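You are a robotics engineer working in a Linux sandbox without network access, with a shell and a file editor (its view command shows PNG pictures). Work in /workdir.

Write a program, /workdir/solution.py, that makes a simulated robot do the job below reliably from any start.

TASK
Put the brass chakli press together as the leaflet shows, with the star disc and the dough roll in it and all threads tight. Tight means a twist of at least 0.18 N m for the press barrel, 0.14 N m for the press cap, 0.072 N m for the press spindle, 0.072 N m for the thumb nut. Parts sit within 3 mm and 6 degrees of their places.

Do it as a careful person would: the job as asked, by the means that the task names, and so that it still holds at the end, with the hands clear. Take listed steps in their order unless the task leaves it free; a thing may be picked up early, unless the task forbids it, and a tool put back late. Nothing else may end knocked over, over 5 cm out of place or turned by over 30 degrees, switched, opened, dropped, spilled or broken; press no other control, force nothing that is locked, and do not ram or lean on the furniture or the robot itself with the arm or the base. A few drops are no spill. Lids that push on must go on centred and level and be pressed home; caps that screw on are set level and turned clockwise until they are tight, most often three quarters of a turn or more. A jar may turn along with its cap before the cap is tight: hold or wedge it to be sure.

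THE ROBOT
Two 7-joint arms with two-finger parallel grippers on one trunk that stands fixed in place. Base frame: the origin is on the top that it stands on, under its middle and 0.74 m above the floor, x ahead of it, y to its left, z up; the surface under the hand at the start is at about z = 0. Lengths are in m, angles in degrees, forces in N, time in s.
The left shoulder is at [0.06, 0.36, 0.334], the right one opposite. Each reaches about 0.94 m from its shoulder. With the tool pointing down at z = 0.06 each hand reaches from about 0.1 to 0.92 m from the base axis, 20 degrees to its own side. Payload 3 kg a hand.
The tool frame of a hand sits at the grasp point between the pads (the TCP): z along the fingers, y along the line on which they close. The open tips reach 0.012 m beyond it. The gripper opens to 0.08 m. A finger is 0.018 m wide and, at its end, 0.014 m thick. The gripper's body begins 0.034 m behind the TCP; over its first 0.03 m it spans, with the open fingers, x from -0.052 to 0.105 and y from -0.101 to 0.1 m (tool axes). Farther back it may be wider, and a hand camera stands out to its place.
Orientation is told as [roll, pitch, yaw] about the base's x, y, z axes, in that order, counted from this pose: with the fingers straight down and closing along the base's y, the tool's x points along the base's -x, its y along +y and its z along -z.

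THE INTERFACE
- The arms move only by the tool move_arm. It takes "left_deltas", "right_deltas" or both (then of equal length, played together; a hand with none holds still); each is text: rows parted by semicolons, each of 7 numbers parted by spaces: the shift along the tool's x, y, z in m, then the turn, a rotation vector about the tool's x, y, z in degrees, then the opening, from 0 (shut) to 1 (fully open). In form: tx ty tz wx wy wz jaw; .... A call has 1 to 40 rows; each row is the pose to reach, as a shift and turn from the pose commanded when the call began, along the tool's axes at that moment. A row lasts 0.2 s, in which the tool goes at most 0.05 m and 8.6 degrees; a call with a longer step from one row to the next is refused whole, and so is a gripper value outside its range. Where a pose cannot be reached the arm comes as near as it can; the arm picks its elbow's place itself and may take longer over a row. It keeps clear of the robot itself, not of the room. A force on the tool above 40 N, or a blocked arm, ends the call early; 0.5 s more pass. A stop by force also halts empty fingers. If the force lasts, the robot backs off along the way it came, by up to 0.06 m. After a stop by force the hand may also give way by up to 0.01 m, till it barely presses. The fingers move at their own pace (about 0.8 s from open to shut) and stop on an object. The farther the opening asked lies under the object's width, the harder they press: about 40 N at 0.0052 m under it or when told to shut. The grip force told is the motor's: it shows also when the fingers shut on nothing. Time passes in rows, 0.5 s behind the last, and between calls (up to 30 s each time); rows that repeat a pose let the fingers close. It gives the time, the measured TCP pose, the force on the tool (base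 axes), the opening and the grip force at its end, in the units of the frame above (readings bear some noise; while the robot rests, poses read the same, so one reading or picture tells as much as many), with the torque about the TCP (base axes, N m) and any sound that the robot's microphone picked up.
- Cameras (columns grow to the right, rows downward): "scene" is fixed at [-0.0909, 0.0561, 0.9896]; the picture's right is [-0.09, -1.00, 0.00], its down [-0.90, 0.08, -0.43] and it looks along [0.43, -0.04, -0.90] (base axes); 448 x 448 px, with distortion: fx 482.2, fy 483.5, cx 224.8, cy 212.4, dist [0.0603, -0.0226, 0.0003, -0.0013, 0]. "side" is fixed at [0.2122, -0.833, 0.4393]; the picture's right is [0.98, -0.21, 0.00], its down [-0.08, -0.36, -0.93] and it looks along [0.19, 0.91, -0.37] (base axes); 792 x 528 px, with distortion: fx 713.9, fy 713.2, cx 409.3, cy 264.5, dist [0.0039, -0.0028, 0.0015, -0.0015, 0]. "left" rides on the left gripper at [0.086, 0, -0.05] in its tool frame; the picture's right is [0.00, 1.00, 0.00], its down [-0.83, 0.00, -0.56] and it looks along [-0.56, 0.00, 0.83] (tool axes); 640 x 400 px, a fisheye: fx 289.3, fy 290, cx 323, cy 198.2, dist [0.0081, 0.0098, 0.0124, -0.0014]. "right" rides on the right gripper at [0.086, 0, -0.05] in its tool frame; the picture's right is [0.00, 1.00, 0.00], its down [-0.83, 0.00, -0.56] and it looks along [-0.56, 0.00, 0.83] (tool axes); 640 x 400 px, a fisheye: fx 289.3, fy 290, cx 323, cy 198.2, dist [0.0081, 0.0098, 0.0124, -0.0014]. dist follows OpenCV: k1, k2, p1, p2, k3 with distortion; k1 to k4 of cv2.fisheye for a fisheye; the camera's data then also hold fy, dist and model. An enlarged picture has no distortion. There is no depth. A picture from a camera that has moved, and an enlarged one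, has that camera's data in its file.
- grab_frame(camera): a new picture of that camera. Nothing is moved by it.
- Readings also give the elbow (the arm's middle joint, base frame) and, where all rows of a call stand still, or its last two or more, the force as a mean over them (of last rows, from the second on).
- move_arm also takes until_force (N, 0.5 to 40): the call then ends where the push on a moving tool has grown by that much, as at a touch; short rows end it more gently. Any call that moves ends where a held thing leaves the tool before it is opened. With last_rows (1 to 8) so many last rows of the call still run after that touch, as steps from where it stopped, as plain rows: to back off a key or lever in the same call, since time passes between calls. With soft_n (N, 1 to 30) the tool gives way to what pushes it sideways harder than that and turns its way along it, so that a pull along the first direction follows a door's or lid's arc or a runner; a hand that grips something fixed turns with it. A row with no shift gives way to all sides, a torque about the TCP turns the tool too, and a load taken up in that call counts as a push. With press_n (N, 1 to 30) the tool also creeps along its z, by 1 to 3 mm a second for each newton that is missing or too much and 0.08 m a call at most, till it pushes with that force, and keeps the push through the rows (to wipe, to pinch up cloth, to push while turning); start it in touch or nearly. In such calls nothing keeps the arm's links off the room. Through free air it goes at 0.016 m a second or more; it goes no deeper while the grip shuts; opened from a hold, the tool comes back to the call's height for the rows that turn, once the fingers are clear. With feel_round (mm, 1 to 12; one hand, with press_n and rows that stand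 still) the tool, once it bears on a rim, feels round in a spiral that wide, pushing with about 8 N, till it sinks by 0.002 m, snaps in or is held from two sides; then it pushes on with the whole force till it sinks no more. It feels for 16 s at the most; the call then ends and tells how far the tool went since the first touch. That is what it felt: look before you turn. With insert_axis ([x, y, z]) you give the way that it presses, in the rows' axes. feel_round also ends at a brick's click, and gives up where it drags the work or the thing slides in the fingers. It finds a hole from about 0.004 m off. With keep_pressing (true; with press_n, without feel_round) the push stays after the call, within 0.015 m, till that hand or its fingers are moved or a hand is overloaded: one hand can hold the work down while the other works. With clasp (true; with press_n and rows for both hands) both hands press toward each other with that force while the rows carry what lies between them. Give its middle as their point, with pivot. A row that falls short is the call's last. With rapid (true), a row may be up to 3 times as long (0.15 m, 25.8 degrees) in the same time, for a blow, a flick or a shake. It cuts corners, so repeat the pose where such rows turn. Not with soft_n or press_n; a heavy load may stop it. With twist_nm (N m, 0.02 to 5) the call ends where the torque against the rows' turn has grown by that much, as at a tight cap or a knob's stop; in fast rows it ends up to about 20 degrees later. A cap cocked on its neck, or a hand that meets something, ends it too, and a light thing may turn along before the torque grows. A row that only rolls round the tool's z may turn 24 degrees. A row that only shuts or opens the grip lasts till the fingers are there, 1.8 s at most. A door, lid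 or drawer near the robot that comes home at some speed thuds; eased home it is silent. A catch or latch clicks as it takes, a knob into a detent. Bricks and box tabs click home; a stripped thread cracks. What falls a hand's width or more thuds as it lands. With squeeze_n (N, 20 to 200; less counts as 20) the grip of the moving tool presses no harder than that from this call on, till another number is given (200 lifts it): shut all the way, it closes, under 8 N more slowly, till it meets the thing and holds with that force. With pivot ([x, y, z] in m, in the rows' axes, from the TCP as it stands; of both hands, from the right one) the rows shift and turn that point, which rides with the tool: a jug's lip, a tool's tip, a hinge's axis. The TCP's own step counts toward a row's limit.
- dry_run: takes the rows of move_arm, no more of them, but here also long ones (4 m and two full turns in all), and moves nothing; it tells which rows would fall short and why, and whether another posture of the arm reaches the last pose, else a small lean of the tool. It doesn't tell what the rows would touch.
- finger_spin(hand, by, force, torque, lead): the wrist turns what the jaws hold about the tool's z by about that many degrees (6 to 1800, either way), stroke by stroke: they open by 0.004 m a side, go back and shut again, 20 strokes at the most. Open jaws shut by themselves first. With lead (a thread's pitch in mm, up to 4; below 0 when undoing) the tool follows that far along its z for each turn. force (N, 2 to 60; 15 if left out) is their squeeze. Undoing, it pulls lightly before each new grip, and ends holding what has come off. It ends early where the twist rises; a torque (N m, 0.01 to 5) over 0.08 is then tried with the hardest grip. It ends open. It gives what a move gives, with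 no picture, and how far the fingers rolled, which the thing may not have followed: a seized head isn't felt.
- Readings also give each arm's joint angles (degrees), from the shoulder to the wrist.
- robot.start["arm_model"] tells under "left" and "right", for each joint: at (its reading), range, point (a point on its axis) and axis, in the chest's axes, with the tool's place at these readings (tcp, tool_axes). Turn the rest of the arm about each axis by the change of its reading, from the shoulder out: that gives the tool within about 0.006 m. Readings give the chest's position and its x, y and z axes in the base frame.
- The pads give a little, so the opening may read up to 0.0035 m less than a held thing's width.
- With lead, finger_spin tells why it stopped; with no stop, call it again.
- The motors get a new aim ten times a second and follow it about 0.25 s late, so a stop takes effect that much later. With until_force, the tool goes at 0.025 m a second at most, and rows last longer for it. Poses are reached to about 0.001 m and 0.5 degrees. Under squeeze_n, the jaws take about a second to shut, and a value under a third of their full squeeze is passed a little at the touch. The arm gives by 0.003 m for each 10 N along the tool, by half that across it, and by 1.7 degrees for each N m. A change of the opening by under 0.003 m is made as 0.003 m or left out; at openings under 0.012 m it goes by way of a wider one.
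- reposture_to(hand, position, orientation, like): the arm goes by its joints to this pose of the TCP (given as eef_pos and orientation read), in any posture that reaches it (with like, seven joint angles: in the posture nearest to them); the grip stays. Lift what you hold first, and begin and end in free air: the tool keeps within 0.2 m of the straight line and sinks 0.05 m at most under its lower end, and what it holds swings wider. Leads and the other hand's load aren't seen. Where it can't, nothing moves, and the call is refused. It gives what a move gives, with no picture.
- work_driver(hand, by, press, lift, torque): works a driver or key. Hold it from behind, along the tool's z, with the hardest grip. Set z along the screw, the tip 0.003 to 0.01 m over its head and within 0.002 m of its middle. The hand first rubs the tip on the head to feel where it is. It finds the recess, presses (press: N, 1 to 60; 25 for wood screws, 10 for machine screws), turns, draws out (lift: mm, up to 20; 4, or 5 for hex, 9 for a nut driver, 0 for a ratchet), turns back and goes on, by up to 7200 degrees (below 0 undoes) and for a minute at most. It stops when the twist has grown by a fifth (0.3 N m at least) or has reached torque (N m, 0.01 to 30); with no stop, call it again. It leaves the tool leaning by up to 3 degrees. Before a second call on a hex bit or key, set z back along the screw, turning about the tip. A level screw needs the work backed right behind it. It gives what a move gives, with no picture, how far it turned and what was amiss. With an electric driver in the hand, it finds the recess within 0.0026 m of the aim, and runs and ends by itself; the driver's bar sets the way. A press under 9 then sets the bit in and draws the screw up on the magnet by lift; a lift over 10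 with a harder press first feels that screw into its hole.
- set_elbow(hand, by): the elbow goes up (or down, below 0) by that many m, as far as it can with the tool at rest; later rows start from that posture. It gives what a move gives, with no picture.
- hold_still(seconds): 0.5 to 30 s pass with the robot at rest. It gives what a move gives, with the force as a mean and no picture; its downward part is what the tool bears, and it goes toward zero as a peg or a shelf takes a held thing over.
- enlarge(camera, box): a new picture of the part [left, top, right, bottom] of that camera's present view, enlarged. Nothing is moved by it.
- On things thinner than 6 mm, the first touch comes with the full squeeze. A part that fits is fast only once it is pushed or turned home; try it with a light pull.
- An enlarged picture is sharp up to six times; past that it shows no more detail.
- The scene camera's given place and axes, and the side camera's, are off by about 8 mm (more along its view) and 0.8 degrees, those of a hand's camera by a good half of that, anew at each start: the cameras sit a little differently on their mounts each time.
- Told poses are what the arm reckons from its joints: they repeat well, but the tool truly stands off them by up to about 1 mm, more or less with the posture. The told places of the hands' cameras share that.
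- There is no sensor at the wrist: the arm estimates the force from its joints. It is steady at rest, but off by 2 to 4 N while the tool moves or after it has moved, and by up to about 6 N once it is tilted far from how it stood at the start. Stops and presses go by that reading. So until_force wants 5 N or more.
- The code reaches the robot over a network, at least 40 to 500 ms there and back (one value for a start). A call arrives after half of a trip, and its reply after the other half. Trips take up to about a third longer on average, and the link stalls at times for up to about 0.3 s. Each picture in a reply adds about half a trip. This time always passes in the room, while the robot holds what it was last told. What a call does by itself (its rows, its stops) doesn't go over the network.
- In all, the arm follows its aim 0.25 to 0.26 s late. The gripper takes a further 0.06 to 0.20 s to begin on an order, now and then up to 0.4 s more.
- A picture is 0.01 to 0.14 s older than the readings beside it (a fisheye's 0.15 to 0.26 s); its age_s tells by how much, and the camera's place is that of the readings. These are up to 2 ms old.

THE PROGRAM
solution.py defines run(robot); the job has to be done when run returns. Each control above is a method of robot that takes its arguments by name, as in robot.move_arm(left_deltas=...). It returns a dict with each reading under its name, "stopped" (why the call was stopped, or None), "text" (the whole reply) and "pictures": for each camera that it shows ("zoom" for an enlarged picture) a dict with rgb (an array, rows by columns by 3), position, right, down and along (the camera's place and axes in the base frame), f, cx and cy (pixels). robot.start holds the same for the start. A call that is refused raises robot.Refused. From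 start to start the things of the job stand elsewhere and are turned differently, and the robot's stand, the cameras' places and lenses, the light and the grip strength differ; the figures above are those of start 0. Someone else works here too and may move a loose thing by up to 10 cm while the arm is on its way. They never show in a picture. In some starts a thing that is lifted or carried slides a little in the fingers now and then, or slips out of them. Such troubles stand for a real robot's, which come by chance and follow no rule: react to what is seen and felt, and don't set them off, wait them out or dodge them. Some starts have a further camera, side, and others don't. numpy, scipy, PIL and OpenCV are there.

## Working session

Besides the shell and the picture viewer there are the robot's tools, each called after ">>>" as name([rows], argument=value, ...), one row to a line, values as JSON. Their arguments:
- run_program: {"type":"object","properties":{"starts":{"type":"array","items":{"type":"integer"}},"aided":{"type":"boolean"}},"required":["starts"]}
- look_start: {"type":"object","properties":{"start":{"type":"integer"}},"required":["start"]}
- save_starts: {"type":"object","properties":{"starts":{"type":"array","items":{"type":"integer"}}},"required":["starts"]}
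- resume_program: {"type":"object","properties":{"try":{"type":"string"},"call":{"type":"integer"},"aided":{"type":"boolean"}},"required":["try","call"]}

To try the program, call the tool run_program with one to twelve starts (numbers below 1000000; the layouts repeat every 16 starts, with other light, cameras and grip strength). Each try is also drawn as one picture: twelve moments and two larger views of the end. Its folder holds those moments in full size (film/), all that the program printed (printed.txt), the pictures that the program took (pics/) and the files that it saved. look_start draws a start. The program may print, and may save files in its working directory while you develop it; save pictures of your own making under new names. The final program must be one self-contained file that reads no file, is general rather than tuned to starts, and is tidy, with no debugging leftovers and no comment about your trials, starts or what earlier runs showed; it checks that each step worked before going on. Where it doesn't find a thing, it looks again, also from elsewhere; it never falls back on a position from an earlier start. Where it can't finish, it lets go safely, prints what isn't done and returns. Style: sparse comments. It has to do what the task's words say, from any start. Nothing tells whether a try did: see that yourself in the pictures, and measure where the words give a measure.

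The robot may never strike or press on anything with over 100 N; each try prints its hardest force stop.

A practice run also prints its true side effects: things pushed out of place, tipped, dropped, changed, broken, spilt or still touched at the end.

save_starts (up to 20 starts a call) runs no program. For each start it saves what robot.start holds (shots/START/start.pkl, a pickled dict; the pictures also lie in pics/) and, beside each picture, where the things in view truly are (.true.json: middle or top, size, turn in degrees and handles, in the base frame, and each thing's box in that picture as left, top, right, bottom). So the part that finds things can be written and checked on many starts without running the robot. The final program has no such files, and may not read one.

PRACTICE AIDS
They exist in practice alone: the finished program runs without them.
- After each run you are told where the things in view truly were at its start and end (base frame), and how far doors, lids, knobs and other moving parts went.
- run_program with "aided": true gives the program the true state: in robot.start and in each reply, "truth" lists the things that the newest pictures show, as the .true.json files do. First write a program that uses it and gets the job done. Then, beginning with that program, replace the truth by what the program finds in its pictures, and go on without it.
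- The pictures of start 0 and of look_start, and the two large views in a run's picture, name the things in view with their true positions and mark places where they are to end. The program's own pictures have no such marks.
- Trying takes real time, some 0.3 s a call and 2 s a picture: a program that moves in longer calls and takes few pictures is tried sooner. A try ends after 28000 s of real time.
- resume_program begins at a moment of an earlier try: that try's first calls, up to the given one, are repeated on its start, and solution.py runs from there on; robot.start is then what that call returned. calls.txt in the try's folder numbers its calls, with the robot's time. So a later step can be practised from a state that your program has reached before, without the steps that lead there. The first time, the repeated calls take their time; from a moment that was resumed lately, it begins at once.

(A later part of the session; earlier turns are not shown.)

>>> run_program(starts=[12,9,0,1,5,8], aided=true)

```text
start 12: the program ran to its end; ended at 300 s after 195 calls; force stops 0; side effects: none; picture: runs/006_start12/film.png
truly, at the start (base frame, m): press ring middle [0.285, 0.03, 0.007], turned -90.0 degrees; star disc middle [0.365, 0.245, 0.023], turned -90.0 degrees; dough roll middle [0.279, 0.235, 0.033], turned 11.0 degrees; press piston middle [0.229, 0.332, 0.025], turned -54.0 degrees; press crank middle [0.401, -0.197, 0.03], turned 25.0 degrees; press barrel middle [0.387, -0.121, 0.033], turned 62.0 degrees; press cap middle [0.245, -0.13, 0.022], turned 158.0 degrees; press spindle middle [0.36, -0.25, 0.059], turned 90.0 degrees; thumb nut middle [0.228, -0.23, 0.017], turned -64.0 degrees; chakli press leaflet middle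 [0.581, 0.002, 0.133], turned -91.0 degrees; sieve disc middle [0.365, 0.175, 0.023], turned -90.0 degrees; white crank board middle [0.305, -0.185, 0.022], turned -90.0 degrees; ribbon disc middle [0.365, 0.315, 0.023], turned -90.0 degrees; white disc board middle [0.305, 0.245, 0.011], turned -90.0 degrees
truly, at the end (base frame, m): press ring middle [0.285, 0.03, 0.007], turned -90.0 degrees; star disc middle [0.365, 0.245, 0.023], turned -90.0 degrees; dough roll middle [0.279, 0.235, 0.033], turned 11.0 degrees; press piston middle [0.229, 0.332, 0.025], turned -54.0 degrees; press crank middle [0.401, -0.197, 0.03], turned 25.0 degrees; press barrel middle [0.387, -0.121, 0.033], turned 62.0 degrees; press cap middle [0.245, -0.13, 0.022], turned 158.0 degrees; press spindle middle [0.36, -0.25, 0.059], turned 90.0 degrees; thumb nut middle [0.228, -0.23, 0.017], turned -64.0 degrees; sieve disc middle [0.365, 0.175, 0.023], turned -90.0 degrees; white disc board middle [0.305, 0.245, 0.011], turned -90.0 degrees; ribbon disc middle [0.365, 0.315, 0.023], turned -90.0 degrees; chakli press leaflet middle [0.581, 0.002, 0.133], turned -91.0 degrees; white crank board middle [0.305, -0.185, 0.022], turned -90.0 degrees

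start 9: the program ran to its end; ended at 293 s after 189 calls; force stops 0; side effects: none; picture: runs/006_start9/film.png
truly, at the start (base frame, m): press ring middle [0.285, 0.03, 0.007], turned -90.0 degrees; star disc middle [0.365, 0.245, 0.023], turned -90.0 degrees; dough roll middle [0.212, 0.251, 0.033], turned 168.0 degrees; press piston middle [0.284, 0.273, 0.025], turned -36.0 degrees; press crank middle [0.306, -0.337, 0.01], turned -173.0 degrees; press barrel middle [0.4, -0.101, 0.033], turned -60.0 degrees; press cap middle [0.232, -0.165, 0.022], turned -161.0 degrees; press spindle middle [0.36, -0.25, 0.059], turned 90.0 degrees; thumb nut middle [0.436, -0.169, 0.011], turned 97.0 degrees; chakli press leaflet middle [0.569, 0.067, 0.133], turned -91.0 degrees; sieve disc middle [0.365, 0.175, 0.023], turned -90.0 degrees; white crank board middle [0.305, -0.185, 0.022], turned -90.0 degrees; ribbon disc middle [0.365, 0.315, 0.023], turned -90.0 degrees; white disc board middle [0.305, 0.245, 0.011], turned -90.0 degrees; checked cloth middle [0.521, 0.495, 0.018], its own corners [[0.556, 0.396, 0.001], [0.459, 0.438, 0.001], [0.415, 0.445, 0.002], [0.58, 0.636, 0.004]], 29% lying open
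truly, at the end (base frame, m): press ring middle [0.285, 0.03, 0.007], turned -90.0 degrees; star disc middle [0.365, 0.245, 0.023], turned -90.0 degrees; dough roll middle [0.212, 0.251, 0.033], turned 168.0 degrees; press piston middle [0.284, 0.273, 0.025], turned -36.0 degrees; press crank middle [0.306, -0.337, 0.01], turned -173.0 degrees; press barrel middle [0.4, -0.101, 0.033], turned -60.0 degrees; press cap middle [0.232, -0.165, 0.022], turned -161.0 degrees; press spindle middle [0.36, -0.25, 0.059], turned 90.0 degrees; thumb nut middle [0.436, -0.169, 0.011], turned 97.0 degrees; sieve disc middle [0.365, 0.175, 0.023], turned -90.0 degrees; white disc board middle [0.305, 0.245, 0.011], turned -90.0 degrees; ribbon disc middle [0.365, 0.315, 0.023], turned -90.0 degrees; chakli press leaflet middle [0.569, 0.067, 0.133], turned -91.0 degrees; white crank board middle [0.305, -0.185, 0.022], turned -90.0 degrees

start 0: the program ran to its end; ended at 77 s after 54 calls; force stops 0; side effects: none; picture: runs/006_start0/film.png
truly, at the start (base frame, m): press ring middle [0.235, 0.03, 0.007], turned -90.0 degrees; star disc middle [0.315, 0.245, 0.023], turned -90.0 degrees; dough roll middle [0.247, 0.306, 0.033], turned 145.0 degrees; press piston middle [0.161, 0.252, 0.025], turned -11.0 degrees; press crank middle [0.167, -0.167, 0.03], turned -45.0 degrees; press barrel middle [0.331, -0.097, 0.033], turned -56.0 degrees; press cap middle [0.335, -0.295, 0.019], turned -16.0 degrees; press spindle middle [0.286, -0.245, 0.059], turned 74.0 degrees; thumb nut middle [0.269, -0.284, 0.017], turned 121.0 degrees; chakli press leaflet middle [0.521, 0.031, 0.133], turned -89.0 degrees; sieve disc middle [0.315, 0.175, 0.023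], turned -90.0 degrees; ribbon disc middle [0.315, 0.315, 0.023], turned -90.0 degrees; white crank board middle [0.251, -0.168, 0.022], turned -106.0 degrees; white disc board middle [0.255, 0.245, 0.011], turned -90.0 degrees
truly, at the end (base frame, m): press ring middle [0.235, 0.03, 0.007], turned -90.0 degrees; star disc middle [0.315, 0.245, 0.023], turned -90.0 degrees; dough roll middle [0.247, 0.306, 0.033], turned 145.0 degrees; press piston middle [0.161, 0.252, 0.025], turned -11.0 degrees; press crank middle [0.167, -0.167, 0.03], turned -45.0 degrees; press barrel middle [0.331, -0.097, 0.033], turned -56.0 degrees; press cap middle [0.335, -0.295, 0.019], turned -16.0 degrees; press spindle middle [0.286, -0.245, 0.059], turned 74.0 degrees; thumb nut middle [0.269, -0.284, 0.017], turned 121.0 degrees; spice tin leaflet middle [0.529, -0.89, 0.343], turned -90.0 degrees

start 1: the program crashed; ended at 7 s after 4 calls; force stops 1, the hardest at 40 N; side effects: none; picture: runs/006_start1/film.png
truly, at the start (base frame, m): press ring middle [0.285, 0.13, 0.007], turned -90.0 degrees; star disc middle [0.365, 0.345, 0.023], turned -90.0 degrees; dough roll middle [0.249, 0.357, 0.033], turned -167.0 degrees; press piston middle [0.29, 0.432, 0.025], turned 76.0 degrees; press crank middle [0.227, -0.101, 0.03], turned 18.0 degrees; press barrel middle [0.338, -0.219, 0.03], turned -123.0 degrees; press cap middle [0.238, 0.006, 0.022], turned -133.0 degrees; press spindle middle [0.36, -0.15, 0.059], turned 90.0 degrees; thumb nut middle [0.282, -0.212, 0.009], turned 71.0 degrees; chakli press leaflet middle [0.552, 0.065, 0.133], turned -88.0 degrees; sieve disc middle [0.365, 0.275, 0.023], turned -90.0 degrees; ribbon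 disc middle [0.365, 0.415, 0.023], turned -90.0 degrees; white crank board middle [0.305, -0.085, 0.022], turned -90.0 degrees; white disc board middle [0.305, 0.345, 0.011], turned -90.0 degrees; checked cloth middle [0.521, 0.595, 0.018], its own corners [[0.556, 0.496, 0.001], [0.459, 0.538, 0.001], [0.415, 0.545, 0.002], [0.58, 0.735, 0.004]], 29% lying open
truly, at the end (base frame, m): press ring middle [0.285, 0.13, 0.007], turned -90.0 degrees; star disc middle [0.365, 0.345, 0.023], turned -90.0 degrees; dough roll middle [0.249, 0.357, 0.033], turned -167.0 degrees; press piston middle [0.29, 0.432, 0.025], turned 76.0 degrees; press crank middle [0.227, -0.101, 0.03], turned 18.0 degrees; press barrel middle [0.338, -0.219, 0.03], turned -123.0 degrees; press cap middle [0.238, 0.006, 0.022], turned -133.0 degrees; press spindle middle [0.36, -0.15, 0.059], turned 90.0 degrees; thumb nut middle [0.282, -0.212, 0.009], turned 71.0 degrees; spice tin leaflet middle [0.579, -0.79, 0.343], turned -90.0 degrees; ribbon disc middle [0.365, 0.415, 0.023], turned -90.0 degrees
Traceback (most recent call last):
  File "solution.py", line 1001, in run
    room.park(L); room.park(R)
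                  ~~~~~~~~~^^^
  File "solution.py", line 933, in park
    self.travel(hand, posture[0][0, posture[1][0].argmin()])
    ~~~~~~~~~~~^^^^^^^^^^^^^^^^^^^^^^^^^^^^^^^^^^^^^^^^^^^^^
  File "solution.py", line 927, in travel
    hand.repose(posture)
    ~~~~~~~~~~~^^^^^^^^^
  File "solution.py", line 311, in repose
    raise Trouble(f"the {self.name} arm was stopped: {reply['stopped']}")
<run_path>.Trouble: the right arm was stopped: stopped (right hand): the force on the tool passed its limit at 40 N (the readings are from after the stop); the commanded pose is now the measured one

start 5: the program ran to its end; ended at 68 s after 54 calls; force stops 0; side effects: none; picture: runs/006_start5/film.png
truly, at the start (base frame, m): press ring middle [0.285, 0.03, 0.007], turned -90.0 degrees; star disc middle [0.365, 0.245, 0.023], turned -90.0 degrees; dough roll middle [0.277, 0.426, 0.02], turned -4.0 degrees; press piston middle [0.188, 0.284, 0.023], turned -115.0 degrees; press crank middle [0.24, -0.316, 0.022], turned -178.0 degrees; press barrel middle [0.314, -0.081, 0.033], turned -46.0 degrees; press cap middle [0.224, -0.127, 0.022], turned -93.0 degrees; press spindle middle [0.36, -0.25, 0.059], turned 90.0 degrees; thumb nut middle [0.43, -0.132, 0.011], turned -92.0 degrees; chakli press leaflet middle [0.568, -0.035, 0.133], turned -85.0 degrees; white crank board middle [0.305, -0.185, 0.022], turned -90.0 degrees; sieve disc middle [0.365, 0.175, 0.023], turned -90.0 degrees; ribbon disc middle [0.365, 0.315, 0.023], turned -90.0 degrees; white disc board middle [0.305, 0.245, 0.011], turned -90.0 degrees; checked cloth middle [0.521, 0.495, 0.018], its own corners [[0.556, 0.396, 0.001], [0.459, 0.438, 0.001], [0.415,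 0.445, 0.002], [0.58, 0.635, 0.004]], 29% lying open
truly, at the end (base frame, m): press ring middle [0.285, 0.03, 0.007], turned -90.0 degrees; star disc middle [0.365, 0.245, 0.023], turned -90.0 degrees; dough roll middle [0.277, 0.426, 0.02], turned -4.0 degrees; press piston middle [0.188, 0.284, 0.023], turned -115.0 degrees; press crank middle [0.24, -0.316, 0.022], turned -178.0 degrees; press barrel middle [0.314, -0.081, 0.033], turned -46.0 degrees; press cap middle [0.224, -0.127, 0.022], turned -93.0 degrees; press spindle middle [0.36, -0.25, 0.059], turned 90.0 degrees; thumb nut middle [0.43, -0.132, 0.011], turned -92.0 degrees

start 8: the program ran to its end; ended at 70 s after 54 calls; force stops 0; side effects: none; picture: runs/006_start8/film.png
truly, at the start (base frame, m): press ring middle [0.235, -0.02, 0.007], turned -90.0 degrees; star disc middle [0.315, 0.195, 0.023], turned -90.0 degrees; dough roll middle [0.205, 0.14, 0.033], turned -90.0 degrees; press piston middle [0.244, 0.294, 0.025], turned 51.0 degrees; press crank middle [0.402, -0.187, 0.01], turned -82.0 degrees; press barrel middle [0.233, -0.128, 0.033], turned 107.0 degrees; press cap middle [0.141, -0.216, 0.021], turned -121.0 degrees; press spindle middle [0.31, -0.3, 0.059], turned 90.0 degrees; thumb nut middle [0.332, -0.344, 0.017], turned -171.0 degrees; chakli press leaflet middle [0.518, 0.032, 0.133], turned -91.0 degrees; sieve disc middle [0.315, 0.125, 0.023], turned -90.0 degrees; spice tin leaflet middle [0.529, -0.94, 0.343], turned -90.0 degrees; ribbon disc middle [0.315, 0.265, 0.023], turned -90.0 degrees; white disc board middle [0.255, 0.195, 0.011], turned -90.0 degrees
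truly, at the end (base frame, m): press ring middle [0.235, -0.02, 0.007], turned -90.0 degrees; star disc middle [0.315, 0.195, 0.023], turned -90.0 degrees; dough roll middle [0.205, 0.14, 0.033], turned -90.0 degrees; press piston middle [0.244, 0.294, 0.025], turned 51.0 degrees; press crank middle [0.402, -0.187, 0.01], turned -82.0 degrees; press barrel middle [0.233, -0.128, 0.033], turned 107.0 degrees; press cap middle [0.141, -0.216, 0.021], turned -121.0 degrees; press spindle middle [0.31, -0.3, 0.059], turned 90.0 degrees; thumb nut middle [0.332, -0.344, 0.017], turned -171.0 degrees
```

```bash
cd /workdir && ls && wc -l src/*.py dev/*.py && cat dev/mk.sh && ls runs
```

```text
__pycache__
dev
pics
runs
shots
solution.py
src
start0
   89 src/a_geom.py
  104 src/b_arm.py
  134 src/c_hand.py
   99 src/d_shapes.py
  197 src/e_vision.py
  164 src/f_find.py
  158 src/g_motion.py
   77 dev/base0.py
   51 dev/dbg.py
   21 dev/e1.py
   28 dev/e2.py
   22 dev/e3.py
   33 dev/e4.py
   15 dev/mont.py
    9 dev/montage.py
   35 dev/off.py
   22 dev/t1.py
   16 dev/t2.py
   10 dev/t3.py
   15 dev/t4.py
   27 dev/t5.py
 1326 total
#!/bin/bash
cd /workdir; cat src/*.py dev/dbg.py "$@" > solution.py; python3 -m py_compile solution.py && date
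002_start4
003_start4
004_start12
005_start0
005_start1
005_start5
005_start8
006_start0
006_start1
006_start12
006_start5
006_start8
006_start9
```

```bash
cd /workdir && cat src/a_geom.py src/b_arm.py src/c_hand.py
```

```text
"""Puts the brass chakli press together with two arms and their wrist cameras."""
import itertools
from dataclasses import dataclass, field, replace

import cv2
import numpy as np
from scipy.spatial.transform import Rotation

MM = 0.001
EX, EY, EZ = np.eye(3)
HANDS = ("left", "right")
TOOL_DOWN = np.diag([-1.0, 1.0, -1.0])


class Trouble(Exception):
    """A step went wrong in a way that a new look and a new attempt may mend."""


# ---------------------------------------------------------------- geometry

def unit(v):
    v = np.asarray(v, float)
    return v / np.maximum(np.linalg.norm(v, axis=-1, keepdims=True), 1e-12)


def norm(v):
    return np.linalg.norm(v, axis=-1)


def pose(position=(0, 0, 0), axes=np.eye(3)):
    t = np.eye(4)
    t[:3, :3], t[:3, 3] = axes, position
    return t


def turn(axis, degrees):
    return pose(axes=Rotation.from_rotvec(unit(axis) * np.radians(degrees)).as_matrix())


def shift(x=0.0, y=0.0, z=0.0):
    return pose((x, y, z))


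def twist(six):
    return pose(six[:3], Rotation.from_rotvec(six[3:]).as_matrix())


def inverse(t):
    return pose(-t[:3, :3].T @ t[:3, 3], t[:3, :3].T)


def apply(t, points):
    return np.asarray(points) @ t[:3, :3].T + t[:3, 3]


def angle(a, b):
    return np.degrees(np.arccos(np.clip(np.sum(unit(a) * unit(b), axis=-1), -1, 1)))


def rotvec(axes):
    return Rotation.from_matrix(axes).as_rotvec()


def frame(position, z, x_hint=EX):
    z = unit(z)
    y = np.cross(z, x_hint)
    y = unit(y if norm(y) > 1e-3 else np.cross(z, EY + 0.3 * EZ))
    return pose(position, np.column_stack([np.cross(y, z), y, z]))


def blend(a, b, share):
    axes = a[:3, :3] @ Rotation.from_rotvec(share * rotvec(a[:3, :3].T @ b[:3, :3])).as_matrix()
    return pose(a[:3, 3] + share * (b[:3, 3] - a[:3, 3]), axes)


def pointing_down(position, yaw):
    return pose(position) @ turn(EZ, yaw) @ pose(axes=TOOL_DOWN)


def heading(t):
    return np.degrees(np.arctan2(t[1, 0], t[0, 0]))


def lean(t):
    return angle(t[:3, 2], EZ)


def wrap(degrees, period=360.0):
    return (degrees + period / 2) % period - period / 2


# ---------------------------------------------------------------- the arm

class Kinematics:
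    """One arm, from the model that the robot tells. Works on stacks of postures (degrees)."""

    def __init__(self, model, chest):
        self.zero = np.array(model["at"])
        self.low, self.high = np.array(model["range"]).T
        self.axes = unit(np.array(model["axis"]) @ chest[:3, :3].T)
        self.points = apply(chest, model["point"])
        tool_axes = Rotation.from_matrix(np.array(model["tool_axes"]).T).as_matrix()
        self.tool = chest @ pose(model["tcp"], tool_axes)
        self.cross = np.array([np.cross(np.eye(3), a) for a in self.axes])
        self.shoulder = self.points[1]
        self.column = np.array([(*self.shoulder[:2], z, 0.078) for z in np.arange(0.0, 0.36, 0.04)])
        self.easy = np.array([0.0, 0.0, 0.0, 125.0, 0.0, 55.0, -45.0])
        self.weights = np.array([0.5, 0.6, 1.0, 0.3, 1.0, 0.6, 0.15])
        self.link_of, self.centres, self.radii = self._link_balls()

    def _link_balls(self):
        shoulder, upper, elbow, wrist = self.points[1:5]
        forearm = self.axes[4] * np.sign(self.axes[4] @ (wrist - elbow))
        balls = [(2, shoulder + s * (upper - shoulder), 0.065) for s in (0.4, 0.7, 1.0)]
        balls += [(3, elbow + s * self.axes[3], 0.06) for s in (-0.05, 0.05)]
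        balls += [(4, wrist - s * forearm, 0.06) for s in (0.38, 0.3, 0.22)]
        balls += [(4, wrist - s * forearm + d * self.axes[5], 0.05)
                  for s in (0.14, 0.07, 0.0) for d in (-0.07, 0.0, 0.07)]
        balls += [(5, apply(self.tool, (0, 0, -z)), 0.05) for z in (0.145, 0.19, 0.24)]
        balls += [(5, (wrist + apply(self.tool, (0, 0, -0.207))) / 2, 0.055)]
        return tuple(np.array(column) for column in zip(*balls))

    def links(self, q):
        moved, out = np.tile(np.eye(4), (len(q), 1, 1)), []
        for k, a in enumerate(np.radians(q - self.zero).T):
            r = (np.eye(3) + np.sin(a)[:, None, None] * self.cross[k]
                 + (1 - np.cos(a))[:, None, None] * (self.cross[k] @ self.cross[k]))
            step = np.zeros_like(moved)
            step[:, :3, :3], step[:, :3, 3], step[:, 3, 3] = r, self.points[k] - r @ self.points[k], 1
            moved = moved @ step
            out.append(moved)
        return np.stack(out, axis=1)

    def forward(self, q):
        return self.links(np.atleast_2d(q))[:, 6] @ self.tool

    def balls(self, q):
        links = self.links(np.atleast_2d(q))[:, self.link_of]
        return np.einsum("nkij,kj->nki", links[..., :3, :3], self.centres) + links[..., :3, 3]

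    def margin(self, q):
        return np.minimum(q - self.low, self.high - q)

    def strain(self, q):
        near_limit = np.maximum(0, 1 - self.margin(q) / 25)
        return np.sum(self.weights * ((q - self.easy) / 90) ** 2 + 4 * near_limit ** 2, axis=-1)

    def solve(self, goals, q, relax=0.0, rounds=12):
        """Damped least squares; with relax the spare freedom is used to ease the posture."""
        q = np.array(q, float)
        for k in range(rounds + 1):
            links = self.links(q)
            tool = links[:, 6] @ self.tool
            miss = np.hstack([goals[:, :3, 3] - tool[:, :3, 3],
                              0.3 * rotvec(goals[:, :3, :3] @ tool[:, :3, :3].transpose(0, 2, 1))])
            if k == rounds:
                return q, norm(miss) < 0.5 * MM
            axes = np.einsum("nkij,kj->nki", links[..., :3, :3], self.axes)
            points = np.einsum("nkij,kj->nki", links[..., :3, :3], self.points) + links[..., :3, 3]
            jac = np.concatenate([np.cross(axes, tool[:, None, :3, 3] - points), 0.3 * axes], axis=2)
            pull = np.zeros_like(q)
            if relax and k < rounds - 5:
                slope = (2 * self.weights * (q - self.easy) / 90 ** 2
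                         + 8 / 25 * np.maximum(0, 1 - (self.high - q) / 25)
                         - 8 / 25 * np.maximum(0, 1 - (q - self.low) / 25))
                pull = -relax * np.clip(8 * slope, -0.12, 0.12)
            miss = miss - np.einsum("nki,nk->ni", jac, pull)
            gram = jac.transpose(0, 2, 1) @ jac + 2e-4 * np.eye(6)
            step = pull + (jac @ np.linalg.solve(gram, miss[..., None]))[..., 0]
            step /= np.maximum(1, np.abs(step).max(axis=1, keepdims=True) / 0.45)
            q = np.clip(q + np.degrees(step), self.low + 1, self.high - 1)

    def postures(self, goals):
        """For each goal several postures (goal, choice, joint) and their strain, inf where it fails."""
        goals = np.asarray(goals)
        toward = goals[:, :3, 3] - 0.15 * goals[:, :3, 2] - self.shoulder
        bearing = np.degrees(np.arctan2(toward[:, 1], toward[:, 0])) * np.sign(self.axes[0, 2])
        kinds = [(0, 0, 0, 0), (-50, -30, 60, 50), (50, -30, -60, -50), (20, 20, -20, 90), (-20, 20, 20, -90)]
        seeds = np.tile(self.easy, (len(goals), len(kinds), 1))
        seeds[:, :, [0, 1, 2, 4]] = kinds
        seeds[:, :, 0] += bearing[:, None]
        seeds, goals = seeds.reshape(-1, 7), np.repeat(goals, len(kinds), axis=0)
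        for rounds in (6, 34):
            local = self.forward(seeds)[:, :3, :3].transpose(0, 2, 1) @ goals[:, :3, :3]
            roll = np.degrees(np.arctan2(local[:, 1, 0] - local[:, 0, 1], local[:, 0, 0] + local[:, 1, 1]))
            seeds[:, 6] = self.easy[6] + wrap(seeds[:, 6] + roll * self.roll_sign - self.easy[6])
            seeds, reached = self.solve(goals, seeds, 1.0, rounds)
        strain = np.where(reached & (self.margin(seeds).min(axis=1) > 3), self.strain(seeds), np.inf)
        return seeds.reshape(-1, len(kinds), 7), strain.reshape(-1, len(kinds))

    @property
    def roll_sign(self):
        return np.sign(self.axes[6] @ self.tool[:3, 2])


LENS = pose((0.086, 0, -0.05), np.column_stack([EY, unit((-0.8275, 0, -0.5615)), unit((-0.5615, 0, 0.8275))]))
FULL_GAP = 0.08


@dataclass
class View:
    """An undistorted picture with the camera's told place; hand holds the mount's correction."""
    rgb: np.ndarray
    told: np.ndarray
    f: float
    centre: np.ndarray
    hand: "Hand"
    tool: np.ndarray
    gap: float
    shades: np.ndarray
    maps: dict = field(default_factory=dict)

    @property
    def camera(self):
        return self.told @ self.hand.mount

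    def project(self, points, camera=None):
        local = apply(inverse(self.camera if camera is None else camera), points)
        return self.centre + self.f * local[..., :2] / np.maximum(local[..., 2:], 1e-4)

    def inside(self, pixels, border=0):
        size = np.array(self.rgb.shape[1::-1])
        return np.all((pixels >= border) & (pixels <= size - 1 - border), axis=-1)


class Hand:
    """One arm with its gripper and camera. All hands share the newest readings."""

    def __init__(self, robot, name, readings):
        self.robot, self.name, self.readings = robot, name, readings
        start = robot.start
        chest = pose(start["chest position"], np.array(start["chest axes"]).T)
        self.arm = Kinematics(start["arm_model"][name], chest)
        self.lens = {key: start["pictures"][name][key] for key in ("f", "cx", "cy")}
        self.picture_size = np.array(start["pictures"][name]["rgb"].shape[1::-1])
        self.mount = np.eye(4)
        self.colours = None
        self.opening = min(FULL_GAP, self.gap)
        self.load = None
        self.other = None

    def read(self, key):
        return np.array(self.readings[f"{self.name}_{key}"], float)

    @property
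    def tool(self):
        axes = Rotation.from_euler("xyz", self.read("orientation"), degrees=True).as_matrix()
        return pose(self.read("eef_pos"), axes @ TOOL_DOWN)

    @property
    def joints(self):
        return self.read("joint angles")

    @property
    def gap(self):
        return float(self.read("finger_gap"))

    @property
    def force(self):
        return self.read("contact_force")

    @property
    def roll_torque(self):
        return float(self.read("wrist_torque") @ self.tool[:3, 2])

    def call(self, control, **arguments):
        try:
            reply = getattr(self.robot, control)(**arguments)
        except self.robot.Refused as refusal:
            raise Trouble(f"{control} was refused: {refusal}") from refusal
        if "time" in reply:
            self.readings.update(reply)
        return reply

    def text(self, steps):
        rows = [(*t[:3, 3], *np.degrees(rotvec(t[:3, :3])), self.opening / FULL_GAP) for t in steps]
        return {f"{self.name}_deltas": "; ".join(" ".join(f"{v:.5f}" for v in row) for row in rows)}

    def rows(self, steps, **options):
        """Runs steps given in the tool's own frame; tells why they were stopped, if they were."""
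        return self.call("move_arm", **self.text(steps), **options)["stopped"]

    def step(self, change, pace=0.025, spin=7.0, **options):
        degrees = np.degrees(norm(rotvec(change[:3, :3])))
        count = int(np.clip(np.ceil(max(norm(change[:3, 3]) / pace, degrees / spin)), 1, 40))
        return self.rows([blend(np.eye(4), change, k / count) for k in range(1, count + 1)], **options)

    def move(self, goal, **options):
        return self.step(inverse(self.tool) @ goal, **options)

    def settle(self, goal, within=0.25 * MM):
        for _ in range(4):
            miss = inverse(self.tool) @ goal
            if max(norm(miss[:3, 3]), 0.08 * norm(rotvec(miss[:3, :3]))) < within:
                break
            self.rows([miss, miss, miss])

    def rest(self, seconds=0.5):
        self.call("hold_still", seconds=seconds)

    def jaws(self, opening, squeeze=200):
        self.opening = float(np.clip(opening, 0, FULL_GAP))
        self.rows([np.eye(4)], squeeze_n=squeeze)

    def repose(self, joints):
        goal = self.arm.forward(joints)[0]
        angles = Rotation.from_matrix(goal[:3, :3] @ TOOL_DOWN).as_euler("xyz", degrees=True)
        reply = self.call("reposture_to", hand=self.name, position=goal[:3, 3].tolist(),
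                          orientation=angles.tolist(), like=np.asarray(joints).tolist())
        if reply["stopped"]:
            raise Trouble(f"the {self.name} arm was stopped: {reply['stopped']}")

    def look(self, point, radius):
        """Takes an enlarged picture round a point."""
        x, y, z = apply(inverse(self.tool @ LENS @ self.mount), point)
        middle = (self.lens["cx"], self.lens["cy"]) + self.lens["f"] * np.arctan2(np.hypot(x, y), z) * unit((x, y))
        half = np.clip(self.lens["f"] * np.arctan2(radius, norm((x, y, z))), 45, self.picture_size[1] / 2)
        middle = np.clip(middle, half, self.picture_size - half)
        box = [int(v) for v in (*(middle - half), *(middle + half))]
        shot = self.call("enlarge", camera=self.name, box=box)["pictures"]["zoom"]
        axes = Rotation.from_matrix(np.column_stack([shot["right"], shot["down"], shot["along"]])).as_matrix()
        shades = np.vstack([hand.bulk() for hand in (self, self.other)])
        return View(shot["rgb"], pose(shot["position"], axes), shot["f"], np.array([shot["cx"], shot["cy"]]),
                    self, self.tool, self.gap, shades)

    def bulk(self):
        return np.vstack([np.column_stack([self.arm.balls(self.joints)[0], self.arm.radii]), self.arm.column])
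```

```bash
cd /workdir && cat src/d_shapes.py src/e_vision.py
```

```text
# ---------------------------------------------------------------- the things

def lathe(*profile, x=0.0, sides=60):
    """A convex turned piece from (radius, height) pairs in mm."""
    a = np.linspace(0, 2 * np.pi, sides, endpoint=False)
    rings = [np.column_stack([x + r * np.cos(a), r * np.sin(a), np.full(sides, z)]) for r, z in profile]
    return np.vstack(rings) * MM, True


def slab(corners, low, high, rounding=0.0):
    a = np.linspace(0, 2 * np.pi, 24 if rounding else 1, endpoint=False)
    rim = (np.array(corners)[:, None] + rounding * np.column_stack([np.cos(a), np.sin(a)])).reshape(-1, 2)
    rim = cv2.convexHull(rim.astype(np.float32))[:, 0]
    return np.vstack([np.column_stack([rim, np.full(len(rim), z)]) for z in (low, high)]) * MM, False


def oblong(x, y):
    return [(x, y), (-x, y), (-x, -y), (x, -y)]


class Shape:
    """A union of convex pieces. Its origin is the middle of its foot and z is its axis."""

    def __init__(self, name, pieces, middle, bore=(), tint="brass", turned=True):
        self.name, self.tint, self.turned = name, tint, turned
        self.pieces = [points for points, _ in pieces]
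        self.bore = [points for points, _ in bore]
        self.points = np.vstack(self.pieces)
        self.middle = np.array(middle) * MM
        self.height = self.points[:, 2].max()
        self.reach = norm(self.points - self.middle).max()
        self.blocks = [((p.max(0) + p.min(0)) / 2, (p.max(0) - p.min(0)) / 2, is_round) for p, is_round in pieces]

    def distance(self, points):
        nearest = np.inf
        for centre, half, is_round in self.blocks:
            d = np.abs(points - centre)
            if is_round:
                d, half = np.stack([np.hypot(d[..., 0], d[..., 1]), d[..., 2]], axis=-1), half[1:]
            d = d - half
            nearest = np.minimum(nearest, norm(np.maximum(d, 0)) + np.minimum(d.max(axis=-1), 0))
        return nearest

    def rests(self):
        """The poses in which it lies still on the plane z = 0, with its middle over the origin."""
        found = []
        tilts = np.arange(0.0, 360.0, 1.0)
        heights = np.array([-apply(turn(EX, t), self.points - self.middle)[:, 2].min() for t in tilts])
        for k, tilt in enumerate(tilts):
            around = heights[np.arange(k - 8, k + 9) % len(tilts)]
            if heights[k] <= around.min() and min(around[0], around[-1]) > heights[k] + 0.05 * MM:
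                if tilt <= 180 or not self.turned:
                    found.append(shift(z=heights[k]) @ turn(EX, tilt) @ pose(-self.middle))
        return found


RING = Shape("ring", [lathe((28.4, 0), (29, 0.6), (29, 13.4), (28.4, 14))], (0, 0, 6),
             bore=[lathe((19, 0)), lathe((19, 3)), lathe((25.5, 13.5))])
RING_FACE = Shape("ring", [lathe((29, 13.4), (28.4, 14))], (0, 0, 6), bore=[lathe((19, 3))], tint="lit")
DISC = Shape("star disc", [lathe((24, 0), (24, 2))], (0, 0, 1))
BARREL = Shape("barrel", [lathe((24.2, 0), (24.2, 90)), lathe((24.2, 73), (25, 75), (25, 79), (24.2, 81))], (0, 0, 45))
DOUGH = Shape("dough roll", [lathe((17, 0), (19.6, 1.3), (20.5, 4), (20.5, 46), (19.6, 48.7), (17, 50))],
              (0, 0, 25), tint="dough")
PISTON = Shape("piston", [lathe((21.5, 0), (21.5, 3)), lathe((6, 3), (6, 32), (5, 33))], (0, 0, 8.5))
CAP = Shape("cap", [lathe((29, 0), (29, 13), (28, 14)), lathe((10.5, 14), (10.5, 27))], (0, 0, 11))
SPINDLE = Shape("spindle", [lathe((4.5, 0), (4.5, 68), sides=24), lathe((9, 68), (9, 81), sides=36),
                            lathe((4.2, 81), (4.2, 93), sides=24), lathe((3, 93), (3, 102), sides=24)], (0, 0, 56))
KNOB_PIECE = lathe((6, 7), (7.5, 13), (8, 38), (7, 42), (4, 43), x=60, sides=36)
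KNOB = Shape("knob", [KNOB_PIECE], (60, 0, 25))
CRANK = Shape("crank", [slab([(-5.5, 5.5), (-5.5, -5.5), (63, -2.5), (63, 2.5)], 0, 7, 4),
                        lathe((9, 7), (9, 11), sides=36), KNOB_PIECE], (28, 0, 7), turned=False)
NUT = Shape("thumb nut", [lathe((8, 0), (8, 3), sides=36), lathe((11.2, 3), (11.2, 14), (8.5, 17), sides=36)],
            (0, 0, 9.5))

BOARD = Shape("board", [slab(oblong(100, 95), 0, 8, 15)], (0, 0, 4), tint="white", turned=False)
HOLDER = Shape("holder", [lathe((17, 0), (15, 36))], (0, 0, 18), tint="white")
PEDESTAL = Shape("pedestal", [lathe((14, 0), (14, 14))], (0, 0, 7), tint="white")
LEAFLET = Shape("leaflet", [(np.array([(x, y, z) for y in (-0.21, 0.21)
                                       for x, z in ((0, 0), (0.193, 0), (0.19, 0.265))]), False)],
                (96, 0, 0), tint="white", turned=False)
LEAFLET_SLOPE = unit((-0.265, 0, 0.187))


@dataclass(eq=False)
class Thing:
    shape: Shape
    where: np.ndarray
    quality: float = 0.0

    @property
    def middle(self):
        return apply(self.where, self.shape.middle)

    def distance(self, points):
        local = apply(inverse(self.where), points)
        d = self.shape.distance(local)
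        return np.maximum(d, local @ LEAFLET_SLOPE) if self.shape is LEAFLET else d


# ---------------------------------------------------------------- seeing

def ramp(x, low, high):
    return np.clip((x - low) / (high - low), 0, 1)


def hues(rgb):
    """Yellowness, which wood and white share and brass exceeds, and depth of colour."""
    red, green, blue = np.moveaxis(np.log(cv2.GaussianBlur(rgb.astype(np.float32), (0, 0), 0.7) + 5), -1, 0)
    return 2 * green - red - blue, red - blue


def learn_colours(hand, views):
    upper = np.vstack([v.rgb[:len(v.rgb) * 3 // 5] for v in views])
    yellow, deep = (h[upper.max(axis=2) > 35] for h in hues(upper))
    bright = upper.min(axis=2)[upper.max(axis=2) > 35]
    white = np.median(deep[bright > np.percentile(bright, 93)])
    hand.colours = np.median(yellow), white, np.percentile(deep[deep > white + 0.3], 70)


def likeness(view, tint):
    """For each pixel, how much it looks like brass, dough, the crank's knob or a white board."""
    if not view.maps:
        plain, white, wood = view.hand.colours
        yellow, deep = hues(view.rgb)
        yellow, glare = yellow - plain, view.rgb[..., :2].min(axis=2) > 247
        brass = np.maximum(ramp(yellow, 0.12, 0.4), ramp(deep - wood, 0.3, 0.6) * ramp(yellow, -0.45, -0.3))
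        brass[glare] = np.maximum(brass[glare], 0.6)
        knob = ramp(-yellow, 0.15, 0.3) * ramp(deep - white, 0.3, 0.5)
        glow = view.rgb[..., 1] - view.rgb[..., 2].astype(np.float32)
        maps = {"lit": ramp(glow, 0, np.median(glow[brass > 0.9]) + 1 if brass.max() > 0.9 else 80),
                "brass": brass, "dough": ramp(yellow, 0.08, 0.3), "crank": np.maximum(brass, knob), "knob": knob,
                "white": ramp(deep - white, 0.36, 0.14) * (1 - brass), "deep": ramp(deep - white, 0, 2.55)}
        view.maps.update({key: np.uint8(255 * value) for key, value in maps.items()})
    return view.maps[tint]


def sample(picture, pixels):
    flat = np.clip(pixels, -1e4, 1e4).astype(np.float32).reshape(-1, 2)
    padded = np.zeros((-(-len(flat) // 256) * 256 + 256, 2), np.float32)
    padded[:len(flat)] = flat
    values = cv2.remap(picture, padded.reshape(-1, 256, 2), None, cv2.INTER_LINEAR, borderMode=cv2.BORDER_REPLICATE)
    return values.reshape(len(padded), -1)[:len(flat)].reshape(pixels.shape[:-1] + picture.shape[2:]) / np.float32(255)


def hand_boxes(gap):
    """The fingers and the palm, as boxes (low corner, high corner) in the tool's frame."""
    boxes = [((-0.034, -0.103, -0.11), (0.034, 0.103, -0.0335))]
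    for x, y, z in (((0.0098, (-0.001, 0.0145), (-0.009, 0.0125))), (0.0105, (0.002, 0.021), (-0.02, -0.005)),
                    (0.0115, (0.0, 0.028), (-0.036, -0.018))):
        boxes += [((-x, gap / 2 + y[0], z[0]), (x, gap / 2 + y[1], z[1])),
                  ((-x, -gap / 2 - y[1], z[0]), (x, -gap / 2 - y[0], z[1]))]
    return np.array(boxes)


def pierces(eye, points, boxes):
    rays = points - eye
    slowness = 1 / np.where(np.abs(rays) < 1e-9, 1e-9, rays)
    hit = np.zeros(len(points), bool)
    for low, high in boxes:
        a, b = (low - eye) * slowness, (high - eye) * slowness
        enter, leave = np.minimum(a, b).max(axis=1), np.maximum(a, b).min(axis=1)
        hit |= (enter < leave) & (leave > 0) & (enter < 1)
    return hit


def hidden(view, points):
    """Which points the robot itself hides from a view."""
    eye = view.camera[:3, 3]
    to_tool = inverse(view.tool)
    hit = pierces(apply(to_tool, eye), apply(to_tool, points), hand_boxes(view.gap))
    length = norm(points - eye)
    rays = (points - eye) / length[:, None]
    centres, radii = view.shades[:, :3] - eye, view.shades[:, 3]
    ahead = (centres @ view.camera[:3, 2] > 0) & (norm(centres) > radii)
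    for centre, radius in zip(centres[ahead], radii[ahead]):
        along = rays @ centre
        hit |= (along > 0) & (along < length) & (centre @ centre - along ** 2 < radius ** 2)
    return hit


def hull(points, view, camera):
    pixels = view.project(points, camera)
    order = cv2.convexHull(pixels.astype(np.float32), returnPoints=False)[:, 0]
    order = np.append(order, order[0])
    sides = np.diff(pixels[order], axis=0)
    return points[order], pixels[order][:-1], unit(sides[:, ::-1] * (1, -1)), norm(sides)


def outside(pixels, corners, normals):
    return (pixels @ normals.T - np.sum(corners * normals, axis=1)).max(axis=1)


def outline(shape, where, view, camera, count):
    """Points on the visible silhouette of a shape, their pixels and outward normals."""
    solids = [hull(apply(where, piece), view, camera) for piece in shape.pieces]
    bores = [hull(apply(where, loop), view, camera) for loop in shape.bore]
    spacing = max(sum(h[3].sum() for h in solids) / count, 1.0)
    found = []
    for group, sign in ((solids, 1), (bores, -1)):
        for own in group:
            corners, _, normals, lengths = own
            ends = np.cumsum(lengths)
            along = np.arange(min(spacing, ends[-1]) / 2, ends[-1], spacing)
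            k = np.searchsorted(ends, along)
            points = corners[k + 1] + ((ends[k] - along) / lengths[k])[:, None] * (corners[k] - corners[k + 1])
            pixels = view.project(points, camera)
            keep = view.inside(pixels, 4)
            for other in group:
                if other is not own:
                    keep &= sign * outside(pixels + 0.3 * sign * normals[k], *other[1:3]) > 0
            found.append(np.hstack([points, pixels, sign * normals[k]])[keep])
    found = np.vstack(found)
    found = found[~hidden(view, found[:, :3]) & ((found[:, :3] - camera[:3, 3]) @ camera[:3, 2] > 0.02)]
    return found[:, :3], found[:, 3:5], found[:, 5:]


def find_edges(view, tint, pixels, normals, reach):
    """Along each normal: how far out the thing's edge lies, in pixels, and how clear it is."""
    stride = max(reach / 10, 0.7)
    width = 3
    offsets = stride * np.arange(-np.ceil(reach / stride) - width + 0.5, np.ceil(reach / stride) + width)
    profile = sample(likeness(view, tint), pixels[:, None] + offsets[:, None] * normals[:, None])
    total = np.pad(np.cumsum(profile, axis=1), ((0, 0), (1, 0)))
    drop = (2 * total[:, width:-width] - total[:, :-2 * width] - total[:, 2 * width:]) / width
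    places = offsets[width - 1:-width] + stride / 2
    best = np.argmax(drop * np.exp(-0.4 * (places / reach) ** 2), axis=1)
    rows = np.arange(len(pixels))
    edge, clarity = places[best], ramp(drop[rows, best], 0.15, 0.55)
    if stride < 1.5:
        fine = np.arange(-4, 4.1, 0.5)
        colours = sample(view.rgb, pixels[:, None] + (edge[:, None] + fine)[..., None] * normals[:, None])
        slope = norm(colours[:, 3:] - colours[:, :-3])
        middles = (fine[3:] + fine[:-3]) / 2
        peak = np.argmax(slope * np.exp(-0.5 * (middles / 1.8) ** 2), axis=1)
        near = np.abs(middles - middles[peak][:, None]) < 1.1
        weight = near * np.maximum(slope - 0.5 * slope[rows, peak][:, None], 0) + 1e-9
        edge = edge + weight @ middles / weight.sum(axis=1)
        clarity = clarity * (0.25 + 0.75 * ramp(slope[rows, peak], 0.015, 0.06))
    return edge, clarity


def fit(thing, views, reaches, slack=(0.03, 30.0), wobble=0.3 * MM, count=120, calibrate=False):
    """Moves a thing till its outline meets the edges in all views.

    slack tells how far it may shift (m) and turn (degrees), in all or for each of the base's axes;
    wobble how far each camera may stand off its told place. With calibrate, the mount moves too.
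    """
    shape, where = thing.shape, thing.where
    tint = "crank" if shape is CRANK else shape.tint
    sigma = np.concatenate([np.broadcast_to(slack[0], 3), np.radians(np.broadcast_to(slack[1], 3)),
                            np.full(3, 0.008), np.full(3, 0.015), np.full(3 * len(views), wobble)])
    if not calibrate:
        sigma[6:12] = 1e-8
    moved = np.zeros(len(sigma))
    support = seen = 0.0
    for reach in reaches:
        middle = apply(where, shape.middle)
        rows, misses, weights, scales = [], [], [], []
        for k, view in enumerate(views):
            camera = pose(moved[12 + 3 * k:15 + 3 * k]) @ view.camera
            scale = view.f / norm(middle - camera[:3, 3])
            points, pixels, normals = outline(shape, where, view, camera, count)
            if len(points) < 5:
                continue
            span = max(reach * scale, 2.5)
            miss, clarity = find_edges(view, tint, pixels, normals, span)
            local = apply(inverse(camera), points)
            pull = view.f / local[:, 2:] * np.column_stack([normals, -np.sum(normals * local[:, :2], 1) / local[:, 2]])
            world = pull @ camera[:3, :3].T
            row = np.zeros((len(points), len(sigma)))
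            row[:, :12] = np.hstack([world, np.cross(points - middle, world), -pull, -np.cross(local, pull)])
            row[:, 12 + 3 * k:15 + 3 * k] = -world
            rows.append(row), misses.append(miss), weights.append(clarity)
            scales.append(np.full(len(points), max(0.3 * span, 0.8)))
        if not rows:
            return Thing(shape, where, 0.0)
        rows, misses, weights, scales = (np.concatenate(part) for part in (rows, misses, weights, scales))
        rows, step = rows * sigma, np.zeros(len(sigma))
        for tightness in (2.0, 1.0, 0.7):
            agree = 1 / (1 + ((misses - rows @ step) / (tightness * scales)) ** 2) ** 2
            weighted = rows.T * (weights * agree * 40 / count / scales ** 2)
            step = np.linalg.solve(weighted @ rows + np.eye(len(sigma)), weighted @ misses - moved / sigma)
        support = np.sum((weights > 0.2) * (np.abs(misses - rows @ step) < 1.6 * scales))
        seen = len(misses)
        step *= sigma
        moved += step
        where = pose(middle) @ twist(step[:6]) @ pose(-middle) @ where
        if calibrate:
            views[0].hand.mount = views[0].hand.mount @ twist(step[6:12])
    return Thing(shape, where, support / max(seen, 0.3 * count))


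COARSE = np.array([9, 7, 5, 4, 3, 2, 1.5]) * MM
FINE = np.array([4, 3, 2, 1.4, 1, 0.7, 0.5, 0.4]) * MM
```

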